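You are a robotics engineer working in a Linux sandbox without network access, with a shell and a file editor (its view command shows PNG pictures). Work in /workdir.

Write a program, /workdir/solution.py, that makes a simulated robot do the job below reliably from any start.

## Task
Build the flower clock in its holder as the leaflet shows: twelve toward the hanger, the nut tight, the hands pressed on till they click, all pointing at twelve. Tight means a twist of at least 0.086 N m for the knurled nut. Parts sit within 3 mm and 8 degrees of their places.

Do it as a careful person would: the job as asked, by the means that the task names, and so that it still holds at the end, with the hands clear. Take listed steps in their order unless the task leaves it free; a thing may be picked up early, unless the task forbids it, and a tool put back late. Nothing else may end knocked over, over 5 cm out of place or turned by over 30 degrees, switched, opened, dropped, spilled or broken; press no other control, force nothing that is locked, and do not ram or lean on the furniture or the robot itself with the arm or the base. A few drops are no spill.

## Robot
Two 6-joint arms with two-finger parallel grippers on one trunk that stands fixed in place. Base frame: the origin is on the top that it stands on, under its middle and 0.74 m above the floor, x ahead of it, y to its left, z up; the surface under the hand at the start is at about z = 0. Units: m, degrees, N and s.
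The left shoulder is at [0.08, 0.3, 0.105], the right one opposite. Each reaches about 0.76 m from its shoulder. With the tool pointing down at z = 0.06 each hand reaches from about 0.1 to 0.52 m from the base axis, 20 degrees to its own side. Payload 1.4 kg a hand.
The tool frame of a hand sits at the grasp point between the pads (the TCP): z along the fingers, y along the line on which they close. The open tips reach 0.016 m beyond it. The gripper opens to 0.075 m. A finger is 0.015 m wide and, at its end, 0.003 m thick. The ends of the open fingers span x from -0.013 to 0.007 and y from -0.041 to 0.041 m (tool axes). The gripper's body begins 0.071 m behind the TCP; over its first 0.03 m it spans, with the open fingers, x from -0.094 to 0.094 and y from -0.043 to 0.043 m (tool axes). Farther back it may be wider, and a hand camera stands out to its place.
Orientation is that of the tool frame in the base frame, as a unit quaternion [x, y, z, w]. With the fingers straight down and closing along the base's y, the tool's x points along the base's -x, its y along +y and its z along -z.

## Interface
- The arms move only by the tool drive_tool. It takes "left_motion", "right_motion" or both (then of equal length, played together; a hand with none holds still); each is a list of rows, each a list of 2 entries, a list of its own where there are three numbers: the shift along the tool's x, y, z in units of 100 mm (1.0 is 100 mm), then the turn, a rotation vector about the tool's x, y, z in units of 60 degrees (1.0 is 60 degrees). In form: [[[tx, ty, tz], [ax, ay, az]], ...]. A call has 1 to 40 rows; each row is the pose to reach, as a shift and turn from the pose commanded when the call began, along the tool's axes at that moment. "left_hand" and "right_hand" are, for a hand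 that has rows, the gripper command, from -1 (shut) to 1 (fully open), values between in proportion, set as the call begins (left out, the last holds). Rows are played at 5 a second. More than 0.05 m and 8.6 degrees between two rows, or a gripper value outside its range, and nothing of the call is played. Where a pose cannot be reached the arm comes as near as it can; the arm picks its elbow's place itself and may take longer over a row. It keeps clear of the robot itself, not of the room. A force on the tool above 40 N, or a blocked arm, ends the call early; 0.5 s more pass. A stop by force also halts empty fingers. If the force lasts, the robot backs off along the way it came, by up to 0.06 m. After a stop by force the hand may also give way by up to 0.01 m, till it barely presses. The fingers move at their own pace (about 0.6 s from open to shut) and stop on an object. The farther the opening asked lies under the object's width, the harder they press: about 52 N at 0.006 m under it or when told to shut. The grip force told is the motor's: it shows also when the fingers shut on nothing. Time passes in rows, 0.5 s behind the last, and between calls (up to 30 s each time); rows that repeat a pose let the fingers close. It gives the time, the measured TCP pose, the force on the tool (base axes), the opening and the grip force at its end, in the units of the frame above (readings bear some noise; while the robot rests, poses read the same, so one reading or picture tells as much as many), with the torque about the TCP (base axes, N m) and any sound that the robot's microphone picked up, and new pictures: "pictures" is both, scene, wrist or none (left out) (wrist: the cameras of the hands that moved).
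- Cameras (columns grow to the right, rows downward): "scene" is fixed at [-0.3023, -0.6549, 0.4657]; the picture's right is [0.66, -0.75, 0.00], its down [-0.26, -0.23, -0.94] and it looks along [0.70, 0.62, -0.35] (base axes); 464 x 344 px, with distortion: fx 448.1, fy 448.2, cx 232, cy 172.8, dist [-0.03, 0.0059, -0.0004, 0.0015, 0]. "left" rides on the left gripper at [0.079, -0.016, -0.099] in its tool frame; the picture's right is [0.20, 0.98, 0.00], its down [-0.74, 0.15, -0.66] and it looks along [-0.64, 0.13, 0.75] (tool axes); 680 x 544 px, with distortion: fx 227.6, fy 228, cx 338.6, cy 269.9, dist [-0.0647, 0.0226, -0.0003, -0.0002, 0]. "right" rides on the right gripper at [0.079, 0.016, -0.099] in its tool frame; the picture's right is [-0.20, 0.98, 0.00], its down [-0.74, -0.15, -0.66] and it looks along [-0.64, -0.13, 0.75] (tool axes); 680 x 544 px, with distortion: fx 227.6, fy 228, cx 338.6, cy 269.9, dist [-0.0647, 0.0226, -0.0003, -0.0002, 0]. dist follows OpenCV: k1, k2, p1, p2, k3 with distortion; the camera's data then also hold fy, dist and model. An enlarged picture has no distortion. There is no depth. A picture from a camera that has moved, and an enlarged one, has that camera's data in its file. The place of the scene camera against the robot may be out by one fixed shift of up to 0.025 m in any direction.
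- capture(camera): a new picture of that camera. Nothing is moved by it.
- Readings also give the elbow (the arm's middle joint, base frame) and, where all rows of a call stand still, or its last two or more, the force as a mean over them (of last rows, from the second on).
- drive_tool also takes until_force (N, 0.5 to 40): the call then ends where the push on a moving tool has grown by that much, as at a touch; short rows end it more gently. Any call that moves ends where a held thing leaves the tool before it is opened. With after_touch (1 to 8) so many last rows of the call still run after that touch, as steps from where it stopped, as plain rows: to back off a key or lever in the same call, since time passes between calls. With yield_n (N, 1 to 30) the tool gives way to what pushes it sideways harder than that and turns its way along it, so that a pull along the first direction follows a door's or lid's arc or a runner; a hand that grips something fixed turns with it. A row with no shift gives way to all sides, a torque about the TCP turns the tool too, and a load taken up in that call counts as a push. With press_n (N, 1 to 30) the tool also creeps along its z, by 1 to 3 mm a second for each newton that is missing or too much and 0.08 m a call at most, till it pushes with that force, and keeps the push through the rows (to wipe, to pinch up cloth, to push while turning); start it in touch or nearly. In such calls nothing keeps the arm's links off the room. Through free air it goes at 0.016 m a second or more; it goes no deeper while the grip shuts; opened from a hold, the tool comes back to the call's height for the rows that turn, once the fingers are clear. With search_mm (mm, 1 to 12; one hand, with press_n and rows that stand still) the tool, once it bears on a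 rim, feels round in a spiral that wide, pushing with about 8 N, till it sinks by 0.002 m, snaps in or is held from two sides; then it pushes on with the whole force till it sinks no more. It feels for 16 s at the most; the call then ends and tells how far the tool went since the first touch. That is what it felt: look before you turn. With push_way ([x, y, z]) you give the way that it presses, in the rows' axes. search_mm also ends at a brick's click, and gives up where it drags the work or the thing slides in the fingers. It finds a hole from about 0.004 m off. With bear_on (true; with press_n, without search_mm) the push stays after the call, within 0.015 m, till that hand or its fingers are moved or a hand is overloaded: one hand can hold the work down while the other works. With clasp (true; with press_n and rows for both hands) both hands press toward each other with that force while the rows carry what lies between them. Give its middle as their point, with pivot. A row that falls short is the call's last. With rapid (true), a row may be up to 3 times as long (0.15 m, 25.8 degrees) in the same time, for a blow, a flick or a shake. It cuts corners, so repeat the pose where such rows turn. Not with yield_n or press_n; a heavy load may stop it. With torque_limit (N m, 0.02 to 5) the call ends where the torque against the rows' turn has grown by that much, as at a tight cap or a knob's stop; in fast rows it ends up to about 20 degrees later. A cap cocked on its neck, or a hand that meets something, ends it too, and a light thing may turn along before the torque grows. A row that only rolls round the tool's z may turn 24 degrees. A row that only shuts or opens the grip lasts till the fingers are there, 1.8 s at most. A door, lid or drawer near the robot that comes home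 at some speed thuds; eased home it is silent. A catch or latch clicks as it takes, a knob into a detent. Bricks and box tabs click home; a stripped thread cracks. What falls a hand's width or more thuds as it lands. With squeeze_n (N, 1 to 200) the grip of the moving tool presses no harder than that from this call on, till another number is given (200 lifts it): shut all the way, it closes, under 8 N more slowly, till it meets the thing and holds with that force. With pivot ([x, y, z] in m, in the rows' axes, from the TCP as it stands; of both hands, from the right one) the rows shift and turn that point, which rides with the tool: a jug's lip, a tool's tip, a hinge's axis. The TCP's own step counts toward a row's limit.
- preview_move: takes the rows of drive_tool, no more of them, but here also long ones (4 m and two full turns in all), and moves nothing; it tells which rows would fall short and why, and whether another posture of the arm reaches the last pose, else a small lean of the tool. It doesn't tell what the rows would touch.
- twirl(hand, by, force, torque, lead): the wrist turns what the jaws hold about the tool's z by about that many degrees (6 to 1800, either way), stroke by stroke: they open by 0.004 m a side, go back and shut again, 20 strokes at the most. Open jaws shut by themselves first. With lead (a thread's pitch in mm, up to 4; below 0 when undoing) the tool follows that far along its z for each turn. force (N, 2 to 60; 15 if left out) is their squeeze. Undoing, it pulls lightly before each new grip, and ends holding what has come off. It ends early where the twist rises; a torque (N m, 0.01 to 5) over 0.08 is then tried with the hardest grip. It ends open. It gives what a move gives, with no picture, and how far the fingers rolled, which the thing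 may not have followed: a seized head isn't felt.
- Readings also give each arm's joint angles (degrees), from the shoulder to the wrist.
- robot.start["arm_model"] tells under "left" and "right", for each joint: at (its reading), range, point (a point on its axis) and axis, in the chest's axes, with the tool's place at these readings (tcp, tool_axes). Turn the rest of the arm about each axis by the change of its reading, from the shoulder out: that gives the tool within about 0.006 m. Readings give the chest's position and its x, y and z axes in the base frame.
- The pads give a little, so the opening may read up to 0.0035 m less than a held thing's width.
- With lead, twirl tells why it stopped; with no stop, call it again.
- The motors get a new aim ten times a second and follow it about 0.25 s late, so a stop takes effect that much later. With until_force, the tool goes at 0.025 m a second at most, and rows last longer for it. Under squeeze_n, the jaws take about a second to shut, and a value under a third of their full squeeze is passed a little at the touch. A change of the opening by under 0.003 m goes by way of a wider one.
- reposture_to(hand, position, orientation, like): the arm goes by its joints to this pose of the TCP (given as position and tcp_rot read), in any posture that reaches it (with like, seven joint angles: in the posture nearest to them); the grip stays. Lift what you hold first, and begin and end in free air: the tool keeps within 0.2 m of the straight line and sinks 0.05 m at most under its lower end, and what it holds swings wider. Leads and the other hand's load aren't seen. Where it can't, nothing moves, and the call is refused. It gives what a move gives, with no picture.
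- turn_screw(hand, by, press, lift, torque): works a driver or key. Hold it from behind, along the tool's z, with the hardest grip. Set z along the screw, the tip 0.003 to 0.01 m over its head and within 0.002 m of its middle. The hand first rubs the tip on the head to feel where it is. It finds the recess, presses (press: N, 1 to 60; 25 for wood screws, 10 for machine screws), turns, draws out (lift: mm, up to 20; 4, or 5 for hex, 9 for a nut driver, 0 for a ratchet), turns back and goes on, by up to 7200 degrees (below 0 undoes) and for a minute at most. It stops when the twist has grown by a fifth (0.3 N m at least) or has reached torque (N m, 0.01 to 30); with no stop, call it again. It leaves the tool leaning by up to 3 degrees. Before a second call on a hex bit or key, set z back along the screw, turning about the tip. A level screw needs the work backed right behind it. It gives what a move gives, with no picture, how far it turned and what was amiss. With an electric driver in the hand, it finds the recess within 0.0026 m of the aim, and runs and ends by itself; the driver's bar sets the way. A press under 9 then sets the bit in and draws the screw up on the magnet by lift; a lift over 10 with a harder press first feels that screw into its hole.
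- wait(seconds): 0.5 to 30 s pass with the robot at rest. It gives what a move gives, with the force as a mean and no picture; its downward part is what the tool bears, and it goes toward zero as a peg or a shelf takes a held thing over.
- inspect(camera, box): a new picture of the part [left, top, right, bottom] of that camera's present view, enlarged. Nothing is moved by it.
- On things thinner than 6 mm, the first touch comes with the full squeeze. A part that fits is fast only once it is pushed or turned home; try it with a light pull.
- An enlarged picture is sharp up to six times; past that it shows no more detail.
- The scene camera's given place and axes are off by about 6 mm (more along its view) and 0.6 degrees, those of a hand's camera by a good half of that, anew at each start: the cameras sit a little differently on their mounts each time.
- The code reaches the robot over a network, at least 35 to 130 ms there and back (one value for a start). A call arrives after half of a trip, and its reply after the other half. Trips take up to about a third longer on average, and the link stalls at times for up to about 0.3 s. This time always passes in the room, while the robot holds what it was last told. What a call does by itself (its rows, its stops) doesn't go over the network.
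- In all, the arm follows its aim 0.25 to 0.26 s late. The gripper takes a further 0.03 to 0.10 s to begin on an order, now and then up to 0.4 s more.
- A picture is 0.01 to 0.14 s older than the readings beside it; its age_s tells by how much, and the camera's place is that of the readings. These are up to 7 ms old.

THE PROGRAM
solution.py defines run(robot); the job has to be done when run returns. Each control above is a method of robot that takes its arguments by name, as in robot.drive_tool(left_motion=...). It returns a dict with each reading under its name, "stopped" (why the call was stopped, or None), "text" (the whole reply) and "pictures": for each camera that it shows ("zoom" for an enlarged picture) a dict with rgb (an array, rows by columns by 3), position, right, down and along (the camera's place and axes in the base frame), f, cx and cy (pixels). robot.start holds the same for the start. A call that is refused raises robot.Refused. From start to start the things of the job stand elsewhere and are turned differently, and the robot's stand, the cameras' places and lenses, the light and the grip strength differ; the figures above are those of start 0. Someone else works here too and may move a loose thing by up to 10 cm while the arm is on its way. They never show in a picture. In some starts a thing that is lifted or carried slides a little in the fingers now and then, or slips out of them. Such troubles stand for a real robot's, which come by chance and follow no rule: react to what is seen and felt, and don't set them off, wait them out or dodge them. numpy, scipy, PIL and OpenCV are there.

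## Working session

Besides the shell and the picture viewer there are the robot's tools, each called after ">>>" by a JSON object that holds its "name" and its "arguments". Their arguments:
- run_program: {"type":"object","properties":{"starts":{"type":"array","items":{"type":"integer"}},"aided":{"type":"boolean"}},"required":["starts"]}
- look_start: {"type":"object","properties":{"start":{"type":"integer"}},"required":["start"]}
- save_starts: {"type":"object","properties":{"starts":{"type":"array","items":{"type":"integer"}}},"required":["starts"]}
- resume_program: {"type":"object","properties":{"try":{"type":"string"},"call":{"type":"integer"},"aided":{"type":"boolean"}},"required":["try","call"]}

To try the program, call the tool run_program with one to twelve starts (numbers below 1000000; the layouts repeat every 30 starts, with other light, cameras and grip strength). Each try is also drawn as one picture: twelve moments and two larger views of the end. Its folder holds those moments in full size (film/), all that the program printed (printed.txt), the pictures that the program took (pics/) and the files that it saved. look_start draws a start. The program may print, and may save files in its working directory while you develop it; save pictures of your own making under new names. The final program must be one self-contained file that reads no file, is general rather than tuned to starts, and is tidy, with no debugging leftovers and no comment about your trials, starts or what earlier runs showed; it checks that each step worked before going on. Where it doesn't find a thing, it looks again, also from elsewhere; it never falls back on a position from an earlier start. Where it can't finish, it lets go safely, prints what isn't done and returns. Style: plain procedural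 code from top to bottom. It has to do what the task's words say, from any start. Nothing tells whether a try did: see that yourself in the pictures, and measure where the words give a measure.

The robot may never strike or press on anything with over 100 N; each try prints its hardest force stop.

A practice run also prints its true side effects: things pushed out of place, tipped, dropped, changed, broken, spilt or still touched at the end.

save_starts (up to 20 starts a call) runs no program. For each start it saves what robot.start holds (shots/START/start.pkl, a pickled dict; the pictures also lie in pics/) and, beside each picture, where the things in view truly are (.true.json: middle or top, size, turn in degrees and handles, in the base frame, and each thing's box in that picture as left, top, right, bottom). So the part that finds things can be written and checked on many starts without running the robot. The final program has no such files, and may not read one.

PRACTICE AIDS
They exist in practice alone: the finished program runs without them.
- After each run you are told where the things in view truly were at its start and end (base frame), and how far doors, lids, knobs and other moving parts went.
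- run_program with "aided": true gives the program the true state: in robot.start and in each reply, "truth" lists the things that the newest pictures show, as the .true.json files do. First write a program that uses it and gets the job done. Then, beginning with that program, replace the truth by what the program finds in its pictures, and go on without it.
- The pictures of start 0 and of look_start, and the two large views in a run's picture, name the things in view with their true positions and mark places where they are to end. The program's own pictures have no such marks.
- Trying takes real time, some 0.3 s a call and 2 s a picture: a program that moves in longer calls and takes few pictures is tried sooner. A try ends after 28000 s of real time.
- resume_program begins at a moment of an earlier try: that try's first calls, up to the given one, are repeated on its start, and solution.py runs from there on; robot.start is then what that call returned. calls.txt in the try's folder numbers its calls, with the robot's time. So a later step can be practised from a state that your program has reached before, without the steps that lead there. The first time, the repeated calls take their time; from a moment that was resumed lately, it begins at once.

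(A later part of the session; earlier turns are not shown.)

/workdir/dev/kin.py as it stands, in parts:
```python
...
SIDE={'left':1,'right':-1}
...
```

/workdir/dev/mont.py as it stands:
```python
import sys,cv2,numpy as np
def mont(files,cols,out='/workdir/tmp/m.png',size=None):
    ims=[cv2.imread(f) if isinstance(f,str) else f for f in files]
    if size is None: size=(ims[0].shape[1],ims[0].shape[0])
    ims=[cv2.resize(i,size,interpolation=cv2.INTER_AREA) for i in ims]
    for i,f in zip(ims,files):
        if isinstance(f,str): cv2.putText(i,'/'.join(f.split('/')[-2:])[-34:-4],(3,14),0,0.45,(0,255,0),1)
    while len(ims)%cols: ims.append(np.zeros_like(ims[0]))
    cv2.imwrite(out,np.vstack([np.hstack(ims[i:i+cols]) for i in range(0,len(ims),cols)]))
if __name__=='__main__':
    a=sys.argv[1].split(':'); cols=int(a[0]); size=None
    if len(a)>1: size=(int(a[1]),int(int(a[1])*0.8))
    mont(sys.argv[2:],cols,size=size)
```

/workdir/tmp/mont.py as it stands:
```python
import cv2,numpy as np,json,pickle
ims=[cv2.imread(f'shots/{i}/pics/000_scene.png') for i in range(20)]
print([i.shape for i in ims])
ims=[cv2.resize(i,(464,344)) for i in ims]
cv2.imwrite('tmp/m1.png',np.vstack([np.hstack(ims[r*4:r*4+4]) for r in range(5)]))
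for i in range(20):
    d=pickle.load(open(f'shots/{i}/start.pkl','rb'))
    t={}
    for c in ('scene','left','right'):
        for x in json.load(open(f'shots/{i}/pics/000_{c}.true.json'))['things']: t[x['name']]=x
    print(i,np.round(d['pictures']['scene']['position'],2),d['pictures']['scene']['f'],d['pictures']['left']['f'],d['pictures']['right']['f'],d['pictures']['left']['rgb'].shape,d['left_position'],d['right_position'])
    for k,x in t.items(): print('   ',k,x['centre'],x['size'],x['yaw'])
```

>>> {"name": "run_program", "arguments": {"starts": [0,2,10,3], "aided": true}}

```text
start 0: the program ran to its end; ended at 72 s after 104 calls; force stops 0; side effects: none; picture: runs/007_start0/film.png
truly, at the start (base frame, m): steel hanger middle [0.291, 0.374, 0.021], turned -76.0 degrees; rubber gasket middle [0.399, 0.4, 0.021], turned -76.0 degrees; dial spacer middle [0.381, -0.286, 0.012], turned -74.0 degrees; flowered dial middle [0.326, 0.254, 0.064], turned -76.0 degrees; brass washer middle [0.304, -0.25, 0.021], turned -82.0 degrees; knurled nut middle [0.244, -0.258, 0.024], turned -82.0 degrees; hour hand middle [0.28, -0.309, 0.023], turned -82.0 degrees; minute hand middle [0.295, -0.368, 0.023], turned -82.0 degrees; second hand middle [0.305, -0.427, 0.023], turned -82.0 degrees; dial board middle [0.348, 0.311, 0.034], turned -76.0 degrees; hands board middle [0.315, -0.335, 0.012], turned -82.0 degrees; clock movement middle [0.355, -0.01, 0.067], turned -90.0 degrees; clock leaflet middle [0.604, -0.068, 0.133], turned -87.0 degrees; clock holder middle [0.355, -0.01, 0.024], turned -90.0 degrees; cork block middle [0.615, 0.61, 0.018], turned -102.0 degrees; cd spindle middle [0.625, -0.63, 0.043], turned 90.0 degrees
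truly, at the end (base frame, m): steel hanger middle [0.291, 0.374, 0.021], turned -76.0 degrees; rubber gasket middle [0.399, 0.4, 0.021], turned -76.0 degrees; dial spacer middle [0.381, -0.286, 0.012], turned -74.0 degrees; flowered dial middle [0.326, 0.254, 0.064], turned -76.0 degrees; brass washer middle [0.304, -0.25, 0.021], turned -82.0 degrees; knurled nut middle [0.244, -0.258, 0.024], turned -82.0 degrees; hour hand middle [0.28, -0.309, 0.023], turned -82.0 degrees; minute hand middle [0.295, -0.368, 0.023], turned -82.0 degrees; second hand middle [0.305, -0.427, 0.023], turned -82.0 degrees; hands board middle [0.315, -0.335, 0.012], turned -82.0 degrees; dial board middle [0.348, 0.311, 0.034], turned -76.0 degrees; clock movement middle [0.355, -0.01, 0.067], turned -90.0 degrees; clock holder middle [0.355, -0.01, 0.024], turned -90.0 degrees; clock leaflet middle [0.604, -0.068, 0.133], turned -87.0 degrees
skip hold right [ 0.343 -0.01   0.125] 0 0
skip hold right [ 0.3548 -0.022   0.125 ] 89.02060881374155 0
skip hold left [ 0.343 -0.01   0.125] 0 0
skip hold left [0.3556 0.002  0.125 ] -92.84053109279809 0
skip hold left [ 0.3463 -0.0183  0.125 ] 43.579734453600956 0

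start 2: the program ran to its end; ended at 73 s after 112 calls; force stops 0; side effects: none; picture: runs/007_start2/film.png
truly, at the start (base frame, m): steel hanger middle [0.329, 0.452, 0.021], turned -120.0 degrees; rubber gasket middle [0.425, 0.396, 0.021], turned -120.0 degrees; dial spacer middle [0.228, 0.003, 0.004], turned -65.0 degrees; flowered dial middle [0.271, 0.341, 0.064], turned -120.0 degrees; brass washer middle [0.368, -0.203, 0.021], turned -111.0 degrees; knurled nut middle [0.312, -0.182, 0.024], turned -111.0 degrees; hour hand middle [0.32, -0.243, 0.023], turned -111.0 degrees; minute hand middle [0.305, -0.302, 0.023], turned -111.0 degrees; second hand middle [0.285, -0.359, 0.023], turned -111.0 degrees; hands board middle [0.338, -0.283, 0.012], turned -111.0 degrees; dial board middle [0.327, 0.366, 0.034], turned -120.0 degrees; clock movement middle [0.355, 0.04, 0.067], turned -90.0 degrees; clock holder middle [0.355, 0.04, 0.024], turned -90.0 degrees; clock leaflet middle [0.608, 0.001, 0.133], turned -93.0 degrees; cd spindle middle [0.625, -0.58, 0.043], turned 90.0 degrees; cork block middle [0.615, 0.66, 0.018], turned -102.0 degrees
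truly, at the end (base frame, m): steel hanger middle [0.329, 0.452, 0.021], turned -120.0 degrees; rubber gasket middle [0.425, 0.396, 0.021], turned -120.0 degrees; dial spacer middle [0.228, 0.003, 0.004], turned -65.0 degrees; flowered dial middle [0.271, 0.341, 0.064], turned -120.0 degrees; brass washer middle [0.368, -0.203, 0.021], turned -111.0 degrees; knurled nut middle [0.312, -0.182, 0.024], turned -111.0 degrees; hour hand middle [0.32, -0.243, 0.023], turned -111.0 degrees; minute hand middle [0.305, -0.302, 0.023], turned -111.0 degrees; second hand middle [0.285, -0.359, 0.023], turned -111.0 degrees; hands board middle [0.338, -0.283, 0.012], turned -111.0 degrees; dial board middle [0.327, 0.366, 0.034], turned -120.0 degrees; clock movement middle [0.355, 0.04, 0.067], turned -90.0 degrees; clock holder middle [0.355, 0.04, 0.024], turned -90.0 degrees; clock leaflet middle [0.608, 0.001, 0.133], turned -93.0 degrees
skip hold right [0.343 0.04  0.125] 0 0
skip hold right [0.3567 0.0281 0.125 ] 98.10710846366283 0
skip hold right [0.3459 0.0479 0.125 ] -40.94644576816859 0

start 10: the program ran to its end; ended at 75 s after 116 calls; force stops 0; side effects: none; picture: runs/007_start10/film.png
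truly, at the start (base frame, m): steel hanger middle [0.301, 0.351, 0.021], turned -91.0 degrees; rubber gasket middle [0.412, 0.35, 0.021], turned -91.0 degrees; dial spacer middle [0.222, -0.068, 0.004], turned 39.0 degrees; flowered dial middle [0.306, 0.226, 0.064], turned -91.0 degrees; brass washer middle [0.335, -0.208, 0.021], turned -114.0 degrees; knurled nut middle [0.28, -0.183, 0.024], turned -114.0 degrees; hour hand middle [0.284, -0.245, 0.023], turned -114.0 degrees; minute hand middle [0.266, -0.303, 0.023], turned -114.0 degrees; second hand middle [0.243, -0.358, 0.023], turned -114.0 degrees; dial board middle [0.341, 0.276, 0.034], turned -91.0 degrees; hands board middle [0.301, -0.285, 0.012], turned -114.0 degrees; clock movement middle [0.305, 0.04, 0.067], turned -90.0 degrees; clock holder middle [0.305, 0.04, 0.024], turned -90.0 degrees; clock leaflet middle [0.57, 0.051, 0.133], turned -89.0 degrees; cd spindle middle [0.575, -0.58, 0.043], turned 90.0 degrees; cork block middle [0.565, 0.66, 0.018], turned -102.0 degrees
truly, at the end (base frame, m): steel hanger middle [0.301, 0.351, 0.021], turned -91.0 degrees; rubber gasket middle [0.412, 0.35, 0.021], turned -91.0 degrees; dial spacer middle [0.222, -0.068, 0.004], turned 39.0 degrees; flowered dial middle [0.306, 0.226, 0.064], turned -91.0 degrees; brass washer middle [0.335, -0.208, 0.021], turned -114.0 degrees; knurled nut middle [0.28, -0.183, 0.024], turned -114.0 degrees; hour hand middle [0.284, -0.245, 0.023], turned -114.0 degrees; minute hand middle [0.266, -0.303, 0.023], turned -114.0 degrees; second hand middle [0.243, -0.358, 0.023], turned -114.0 degrees; hands board middle [0.301, -0.285, 0.012], turned -114.0 degrees; dial board middle [0.341, 0.276, 0.034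], turned -91.0 degrees; clock movement middle [0.305, 0.04, 0.067], turned -90.0 degrees; clock holder middle [0.305, 0.04, 0.024], turned -90.0 degrees; clock leaflet middle [0.57, 0.051, 0.133], turned -89.0 degrees; cd spindle middle [0.575, -0.58, 0.043], turned 90.0 degrees
skip hold right [0.293 0.04  0.125] 0 0
skip hold right [0.3088 0.0286 0.125 ] 108.44784456421068 0

start 3: the program ran to its end; ended at 66 s after 108 calls; force stops 0; side effects: none; picture: runs/007_start3/film.png
truly, at the start (base frame, m): steel hanger middle [0.364, 0.446, 0.021], turned -127.0 degrees; rubber gasket middle [0.453, 0.379, 0.021], turned -127.0 degrees; dial spacer middle [0.462, -0.002, 0.004], turned 97.0 degrees; flowered dial middle [0.294, 0.343, 0.064], turned -127.0 degrees; brass washer middle [0.332, -0.166, 0.021], turned -67.0 degrees; knurled nut middle [0.276, -0.189, 0.024], turned -67.0 degrees; hour hand middle [0.324, -0.229, 0.023], turned -67.0 degrees; minute hand middle [0.354, -0.281, 0.023], turned -67.0 degrees; second hand middle [0.379, -0.336, 0.023], turned -67.0 degrees; hands board middle [0.365, -0.244, 0.012], turned -67.0 degrees; dial board middle [0.352, 0.362, 0.034], turned -127.0 degrees; clock movement middle [0.355, 0.09, 0.067], turned -90.0 degrees; clock holder middle [0.355, 0.09, 0.024], turned -90.0 degrees; clock leaflet middle [0.632, 0.084, 0.133], turned -91.0 degrees; cd spindle middle [0.625, -0.53, 0.043], turned 90.0 degrees; disc board middle [0.485, -0.225, -0.281], turned -90.0 degrees
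truly, at the end (base frame, m): steel hanger middle [0.364, 0.446, 0.021], turned -127.0 degrees; rubber gasket middle [0.453, 0.379, 0.021], turned -127.0 degrees; dial spacer middle [0.462, -0.002, 0.004], turned 97.0 degrees; flowered dial middle [0.294, 0.343, 0.064], turned -127.0 degrees; brass washer middle [0.332, -0.166, 0.021], turned -67.0 degrees; knurled nut middle [0.276, -0.189, 0.024], turned -67.0 degrees; hour hand middle [0.324, -0.229, 0.023], turned -67.0 degrees; minute hand middle [0.354, -0.281, 0.023], turned -67.0 degrees; second hand middle [0.379, -0.336, 0.023], turned -67.0 degrees; dial board middle [0.352, 0.362, 0.034], turned -127.0 degrees; hands board middle [0.365, -0.244, 0.012], turned -67.0 degrees; clock movement middle [0.355, 0.09, 0.067], turned -90.0 degrees; clock holder middle [0.355, 0.09, 0.024], turned -90.0 degrees; clock leaflet middle [0.632, 0.084, 0.133], turned -91.0 degrees; cd spindle middle [0.625, -0.53, 0.043], turned 90.0 degrees
skip hold right [0.343 0.09  0.125] 0 0
skip hold right [0.3583 0.0785 0.125 ] 105.79153018858757 0
skip hold right [0.3454 0.0972 0.125 ] -37.104234905706214 0
skip hold right [0.343 0.09  0.125] 0 15
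```

```bash
cd /workdir; cat > tmp/p.py <<'E'
import sys,glob,pickle; sys.path.insert(0,'/workdir/dev')
from mont import *
d=pickle.load(open('runs/007_start10/data.pkl','rb'))['D']
print([(i,x['tag'],x['h'][0]) for i,x in enumerate(d)])
sel=[x['pic']['rgb'][:,:,::-1] for x in d if x['tag']=='surv']
hz=[x['pic']['rgb'][:,:,::-1] for x in d if x['tag']=='holdz']
mont([sel[0],sel[1],sel[3],sel[4],hz[1],hz[3]],3,size=(600,480))
E
python3 tmp/p.py
```

```text
[(0, 'surv', 'r'), (1, 'surv', 'r'), (2, 'board', 'r'), (3, 'boardz', 'r'), (4, 'board', 'r'), (5, 'boardz', 'r'), (6, 'board', 'r'), (7, 'boardz', 'r'), (8, 'board', 'r'), (9, 'boardz', 'r'), (10, 'hold', 'r'), (11, 'holdz', 'r'), (12, 'hold', 'r'), (13, 'holdz', 'r'), (14, 'hold', 'r'), (15, 'holdz', 'r'), (16, 'hold', 'r'), (17, 'holdz', 'r'), (18, 'hold', 'r'), (19, 'holdz', 'r'), (20, 'surv', 'r'), (21, 'fing', 'r'), (22, 'fing', 'r'), (23, 'fing', 'r'), (24, 'fing', 'r'), (25, 'surv', 'l'), (26, 'surv', 'l'), (27, 'board', 'l'), (28, 'boardz', 'l'), (29, 'board', 'l'), (30, 'boardz', 'l'), (31, 'board', 'l'), (32, 'boardz', 'l'), (33, 'board', 'l'), (34, 'boardz', 'l'), (35, 'hold', 'l'), (36, 'holdz', 'l'), (37, 'hold', 'l'), (38, 'holdz', 'l'), (39, 'hold', 'l'), (40, 'holdz', 'l'), (41, 'hold', 'l'), (42, 'holdz', 'l'), (43, 'hold', 'l'), (44, 'holdz', 'l'), (45, 'hold', 'l'), (46, 'holdz', 'l'), (47, 'hold', 'l'), (48, 'holdz', 'l'), (49, 'surv', 'l'), (50, 'fing', 'l'), (51, 'fing', 'l'), (52, 'fing', 'l'), (53, 'fing', 'l')]
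```

View /workdir/tmp/m.png

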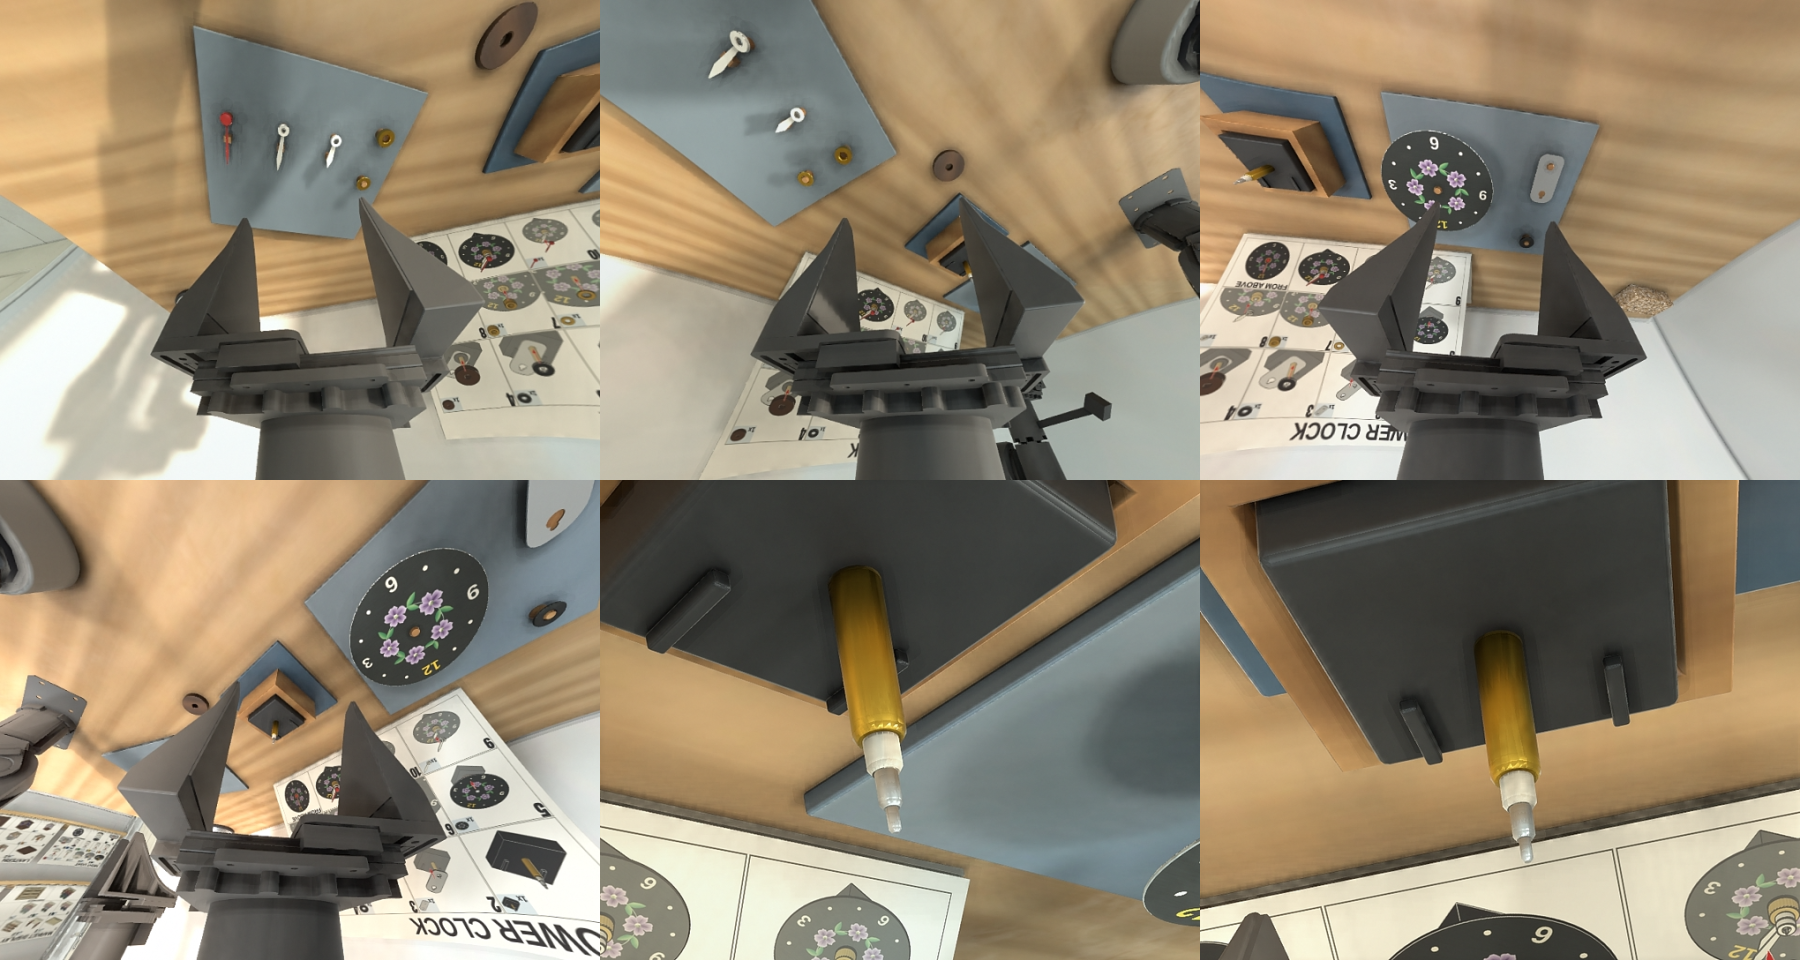

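```bash
cd /workdir; cat > tmp/p.py <<'E'
import sys,glob,pickle; sys.path.insert(0,'/workdir/dev')
from mont import *
ims=[]
for s in (0,1,2,3,4,6,7,8):
    im=cv2.imread(f'shots/{s}/pics/000_right.png')[215:275,255:425]; im=cv2.resize(im,None,fx=3,fy=3,interpolation=cv2.INTER_CUBIC)
    for x,y in ((276,252),(402,231)): cv2.drawMarker(im,((x-255)*3,(y-215)*3),(0,255,0),0,9)
    ims.append(im)
a=np.vstack([np.hstack(ims[i:i+2]) for i in range(0,8,2)])
ims=[]
for s in (0,2,3,10):
    d=pickle.load(open(f'runs/007_start{s}/data.pkl','rb'))['D']
    f=[x for x in d if x['tag']=='fing']
    ims.append(f[2]['pic']['rgb'][60:420,200:480,::-1])
    print([x['r'][x['h']+'_width'] for x in f])
b=np.vstack([np.hstack(ims[:2]),np.hstack(ims[2:])])
cv2.imwrite('tmp/m.png',np.hstack([a,b]))
for s in range(6):
    d=pickle.load(open(f'shots/{s}/start.pkl','rb'))
    from scipy.spatial.transform import Rotation as Rot
    for h in('left','right'):
        p=d['pictures'][h]; R=Rot.from_quat(d[h+'_tcp_rot']).as_matrix()
        print(s,h,np.round(R.T@(p['position']-d[h+'_position']),4),np.round(R.T@p['along'],3),np.round(R.T@p['right'],3),p['f'],p['cx'],p['cy'],p['dist'][:2])
E
python3 tmp/p.py
```

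```text
[0.0401, 0.0201, 0.0079, 0.0, 0.0401, 0.02, 0.0079, 0.0]
[0.04, 0.0201, 0.0079, 0.0, 0.0401, 0.0202, 0.0078, 0.0]
[0.0397, 0.02, 0.0081, 0.0001, 0.0402, 0.0201, 0.0079, 0.0]
[0.0396, 0.0199, 0.0082, 0.0001, 0.0401, 0.0201, 0.0079, 0.0002]
0 left [ 0.0795 -0.0161 -0.0996] [-0.644  0.132  0.754] [0.203 0.979 0.002] 227.6 338.6 269.9 [-0.0647  0.0226]
0 right [ 0.0789  0.0167 -0.0977] [-0.644 -0.134  0.753] [-0.202  0.979  0.001] 227.6 338.6 269.9 [-0.0647  0.0226]
1 left [ 0.0786 -0.0166 -0.0993] [-0.643  0.132  0.755] [0.203 0.979 0.002] 227.6 338.6 269.9 [-0.0647  0.0226]
1 right [ 0.0791  0.016  -0.098 ] [-0.643 -0.133  0.754] [-0.203  0.979  0.001] 227.6 338.6 269.9 [-0.0647  0.0226]
2 left [ 0.0785 -0.0162 -0.0992] [-0.643  0.133  0.755] [0.203 0.979 0.   ] 227.6 338.6 269.9 [-0.0647  0.0226]
2 right [ 0.0789  0.0162 -0.098 ] [-0.644 -0.132  0.754] [-0.202  0.979 -0.001] 227.6 338.6 269.9 [-0.0647  0.0226]
3 left [ 0.0795 -0.0166 -0.0995] [-0.641  0.134  0.756] [ 0.203  0.979 -0.001] 227.6 338.6 269.9 [-0.0647  0.0226]
3 right [ 0.0793  0.0166 -0.0981] [-0.643 -0.132  0.755] [-0.201  0.98  -0.   ] 227.6 338.6 269.9 [-0.0647  0.0226]
4 left [ 0.0789 -0.0168 -0.0994] [-0.644  0.132  0.754] [ 0.201  0.98  -0.   ] 227.6 338.6 269.9 [-0.0647  0.0226]
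4 right [ 0.0791  0.0161 -0.0979] [-0.644 -0.134  0.753] [-0.204  0.979  0.   ] 227.6 338.6 269.9 [-0.0647  0.0226]
5 left [ 0.0792 -0.0168 -0.0994] [-0.643  0.133  0.754] [ 0.202  0.979 -0.   ] 227.6 338.6 269.9 [-0.0647  0.0226]
5 right [ 0.0792  0.0162 -0.0986] [-0.644 -0.133  0.753] [-0.203  0.979 -0.001] 227.6 338.6 269.9 [-0.0647  0.0226]
```

View /workdir/tmp/m.png

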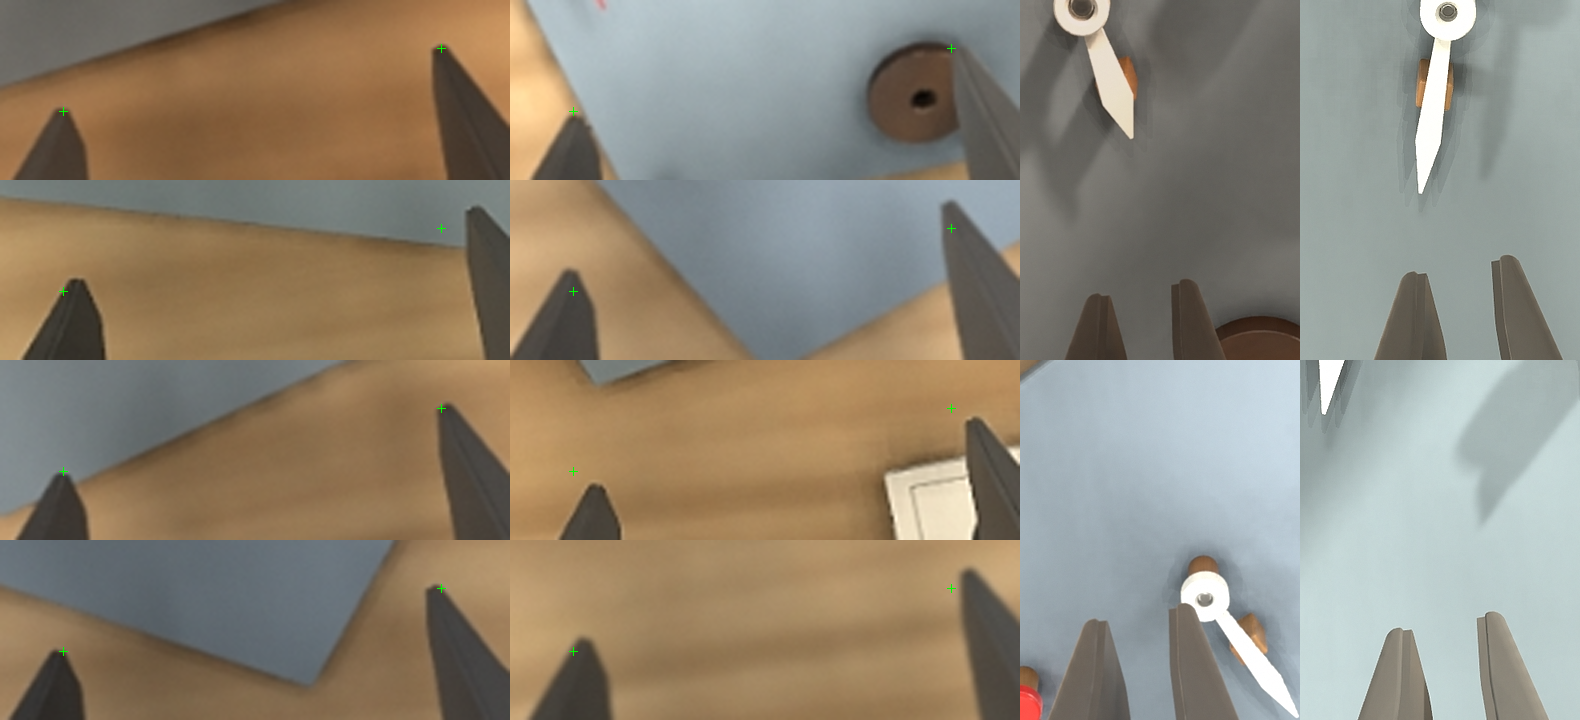

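```bash
cd /workdir; cat > dev/vis.py <<'E'
import numpy as np, cv2
from kin import *
from scipy.optimize import least_squares
def mount(h):
    s=SIDE[h]
    along=np.array([-0.6432,0.1328*s,0.7541]); right=np.array([0.2025*s,0.9793,0.0]); along/=np.linalg.norm(along)
    right-=along*(right@along); right/=np.linalg.norm(right)
    T=np.eye(4); T[:3,:3]=np.c_[right,np.cross(along,right),along]; T[:3,3]=[0.079,-0.0163*s,-0.0987]; return T
def se3(v):
    T=np.eye(4); T[:3,:3]=Rot.from_rotvec(v[3:6]).as_matrix(); T[:3,3]=v[:3]; return T
def log3(T): return np.r_[T[:3,3],Rot.from_matrix(T[:3,:3]).as_rotvec()]
def tf(T,P): return np.asarray(P)@T[:3,:3].T+T[:3,3]
def mk(p,R):
    T=np.eye(4); T[:3,:3]=R; T[:3,3]=p; return T
inv=np.linalg.inv
def camT(p):
    U,_,V=np.linalg.svd(np.c_[p['right'],p['down'],p['along']]); return mk(p['position'],U@V)
def proj(p,P):
    z=np.maximum(P[...,2],1e-3); x=P[...,0]/z; y=P[...,1]/z
    if 'dist' in p:
        k1,k2,p1,p2,_=p['dist']; r2=np.minimum(x*x+y*y,5); s=1+k1*r2+k2*r2*r2
        x,y=x*s+2*p1*x*y+p2*(r2+2*x*x),y*s+p1*(r2+2*y*y)+2*p2*x*y
    return np.stack([p['cx']+p['f']*x,p['cy']+p.get('fy',p['f'])*y],-1)
def seg(a,b,n,m=0.06):
    a,b=np.array(a,float),np.array(b,float); t=np.linspace(m,1-m,n)[:,None]
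    return np.hstack([a+(b-a)*t,np.tile((b-a)/np.linalg.norm(b-a),(n,1))])
def pn(p,T,E):
    u=proj(p,tf(T,E[:,:3])); t=proj(p,tf(T,E[:,:3]+1e-4*E[:,3:6]))-u; t/=np.linalg.norm(t,axis=1,keepdims=True)+1e-12
    return u,np.c_[-t[:,1],t[:,0]]
def img(p):
    if 'im' not in p: p['im']=cv2.GaussianBlur(p['rgb'].astype(np.float32),(0,0),0.7)
    return p['im']
def prof(im,u,n,r,step=0.5):
    s=np.arange(-r,r+step/2,step); t=np.c_[n[:,1],-n[:,0]]; out=0
    for k in(-1,0,1):
        g=(u[:,None]+s[None,:,None]*n[:,None]+k*t[:,None]).astype(np.float32)
        out=out+cv2.remap(im,g[...,0],g[...,1],cv2.INTER_LINEAR,borderMode=cv2.BORDER_REPLICATE)/3
    return s,out
def inside(p,u,m=3):
    H,W=p['rgb'].shape[:2]; return (u[:,0]>m)&(u[:,0]<W-m)&(u[:,1]>m)&(u[:,1]<H-m)
def peak(s,g):
    i=np.clip(g.argmax(1),1,g.shape[1]-2); k=np.arange(len(g)); a,b,c=g[k,i-1],g[k,i],g[k,i+1]
    d=np.clip(0.5*(a-c)/np.minimum(a-2*b+c,-1e-9),-1,1); return s[i]+d*(s[1]-s[0]),b
def find(p,u,n,r,feat=None,sign=None):
    s,P=prof(img(p),u,n,r+1)
    if feat is None: g=np.linalg.norm(P[:,4:]-P[:,:-4],axis=2)
    else:
        F=feat(P); g=(F[:,4:]-F[:,:-4])*sign[:,None]
    s=s[2:-2]; return peak(s,g*np.exp(-0.3*(s/r)**2))
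def draw(p,u,col=(0,255,0),im=None,k=1):
    if im is None: im=cv2.resize(p['rgb'][:,:,::-1],None,fx=k,fy=k,interpolation=cv2.INTER_CUBIC)
    for x,y in u:
        if abs(x)<5000 and abs(y)<5000: cv2.circle(im,(int(((x+.5)*k-.5)*16),int(((y+.5)*k-.5)*16)),16,col,-1,cv2.LINE_AA,4)
    return im
E
cat > dev/fitfing.py <<'E'
import pickle,glob
from vis import *
from mont import mont
# vertices (x,t,z) mm
V0=np.array([[5,0,16],[5,2.5,16],[7,8,-10],[10,24,-45],[-5,0,16],[-16,0,-6],[-35,0,-32],[9,0.8,-40.]])
def edges(V,h,w):
    E=[]; V=V/1000; cy=mount(h)[1,3]
    for s in(1,-1):
        P=np.c_[V[:,0],s*(w/2+V[:,1]),V[:,2]]
        L=[(0,1,3,.3),(1,2,14,.1),(2,3,14,.1)]
        if w/2-s*cy>0.012: L+=[(0,4,6,.2),(4,5,10,.1),(5,6,8,.1)]
        elif w/2-s*cy<0.005 and w>0.005: L+=[(0,7,16,.05)]
        for a,b,n,m in L: E.append(seg(P[a],P[b],n,m))
    return np.vstack(E)
obs=[]
for s in range(20):
    d=pickle.load(open(f'../shots/{s}/start.pkl','rb'))
    for h in SIDE: obs.append(((s,h),h,0.075,d['pictures'][h]))
for s in(0,2,3,10):
    for x in pickle.load(open(f'../runs/007_start{s}/data.pkl','rb'))['D']:
        if x['tag']=='fing' and x['r'][x['h']+'_width']>0.005: obs.append(((s,x['h']),x['h'],round(x['r'][x['h']+'_width']*500)/500,x['pic']))
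        if x['tag'] in('boardz','holdz'): obs.append(((s,x['h']),x['h'],0.075,x['pic']))
keys=sorted({o[0] for o in obs}); off={k:np.zeros(6) for k in keys}
def T(k,h,o): return inv(mount(h)@se3(o))
for k,h,w,p in obs[:40]:
    E=edges(V0,h,w); E=E[E[:,2]>-0.012]; u,n=pn(p,T(k,h,off[k]),E); im=img(p)
    gx,gy=cv2.Sobel(im,-1,1,0),cv2.Sobel(im,-1,0,1); best=(-1,)
    for dx in range(-18,19):
        for dy in range(-18,19):
            x,y=(u+[dx+.5,dy+.5]).astype(int).T; sc=np.sqrt(np.linalg.norm(gx[y,x]*n[:,:1]+gy[y,x]*n[:,1:],axis=1)).mean()
            if sc>best[0]: best=(sc,dx,dy)
    off[k][:2]=-np.array(best[1:])*0.13/227.6
V=V0.copy()
for it,r in enumerate((6,5,4,3,2,1.5,1.2,1.2)):
    M=[]
    for k,h,w,p in obs:
        E=edges(V,h,w); u,n=pn(p,T(k,h,off[k]),E); z=p['f']/227.6; d,g=find(p,u,n,int(r*z**.8+1)); M.append((u+n*d[:,None],n,(inside(p,u)&(g>6))/z**.5))
    def res(x):
        Vv=x[:24].reshape(8,3); O=dict(zip(keys,x[24:].reshape(-1,6)/1000)); out=[]
        for (k,h,w,p),(m,n,wt) in zip(obs,M): out.append(((proj(p,tf(T(k,h,O[k]),edges(Vv,h,w)[:,:3]))-m)*n).sum(1)*wt/0.3)
        return np.concatenate(out)
    x=np.r_[V.ravel(),np.concatenate([off[k] for k in keys])*1000]; x0=np.r_[V0.ravel(),np.zeros(len(keys)*6)]
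    sv=np.full((8,3),3.); sv[0,1]=sv[4,1]=.05; sv[0,2]=sv[4,2]=.05; sv[5:,1]=.5
    sig=np.r_[sv.ravel(),np.tile([2.5,2.5,2.5,4,4,4],len(keys))]
    own=np.concatenate([np.full(len(m[2]),keys.index(o[0])) for o,m in zip(obs,M)])
    for _ in range(2):
        r0=res(x); J=np.zeros((len(r0),len(x)))
        for i in range(24): xx=x.copy(); xx[i]+=.01; J[:,i]=(res(xx)-r0)/.01
        for i in range(6): xx=x.copy(); xx[24+i::6]+=.01; J[np.arange(len(r0)),24+own*6+i]=(res(xx)-r0)/.01
        W=0.2/(1+(r0/r)**2); x-=np.linalg.solve(J.T@(J*W[:,None])+np.diag(1/sig**2),J.T@(W*r0)+(x-x0)/sig**2)
    V=x[:24].reshape(8,3); off=dict(zip(keys,x[24:].reshape(-1,6)/1000)); print(it,np.median(abs(r0[r0!=0]))*.3)
print(V.round(2).tolist()); O=np.array(list(off.values()))*1000; print(O.mean(0),O.std(0),abs(O).max(0))
pickle.dump((V,off),open('fing.pkl','wb'))
ims=[]
for i in(0,3,40,41,49,50,51,52):
    k,h,w,p=obs[i]; u,n=pn(p,T(k,h,off[k]),edges(V,h,w))
    ims.append(draw(p,u) if i>=40 else draw(p,u,k=2)[400:850,340:1050])
mont(ims,4,size=(480,384))
E
cd dev; time python3 fitfing.py
```

```text
0 0.38849333790565266
1 0.18117294407237905
2 0.16244007749892297
3 0.12263205504983317
4 0.08984305036875233
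5 0.07995733907342385
6 0.07815728398120418
7 0.07765739942077417
[[5.26, -0.02, 15.97], [5.91, 2.74, 16.91], [6.06, 7.64, -11.33], [6.59, 21.65, -46.0], [-5.07, 0.02, 16.02], [-17.76, 0.07, 2.13], [-40.59, 1.62, -23.46], [-4.38, -0.08, -37.13]]
[-0.276  -0.1646 -0.3502 -0.127   0.2765  0.1394] [2.1197 1.917  3.738  2.1126 2.109  3.2697] [5.1785 4.1174 9.298  4.5579 6.3254 8.2775]
real	1m8.041s
user	1m8.933s
sys	0m1.247s
```

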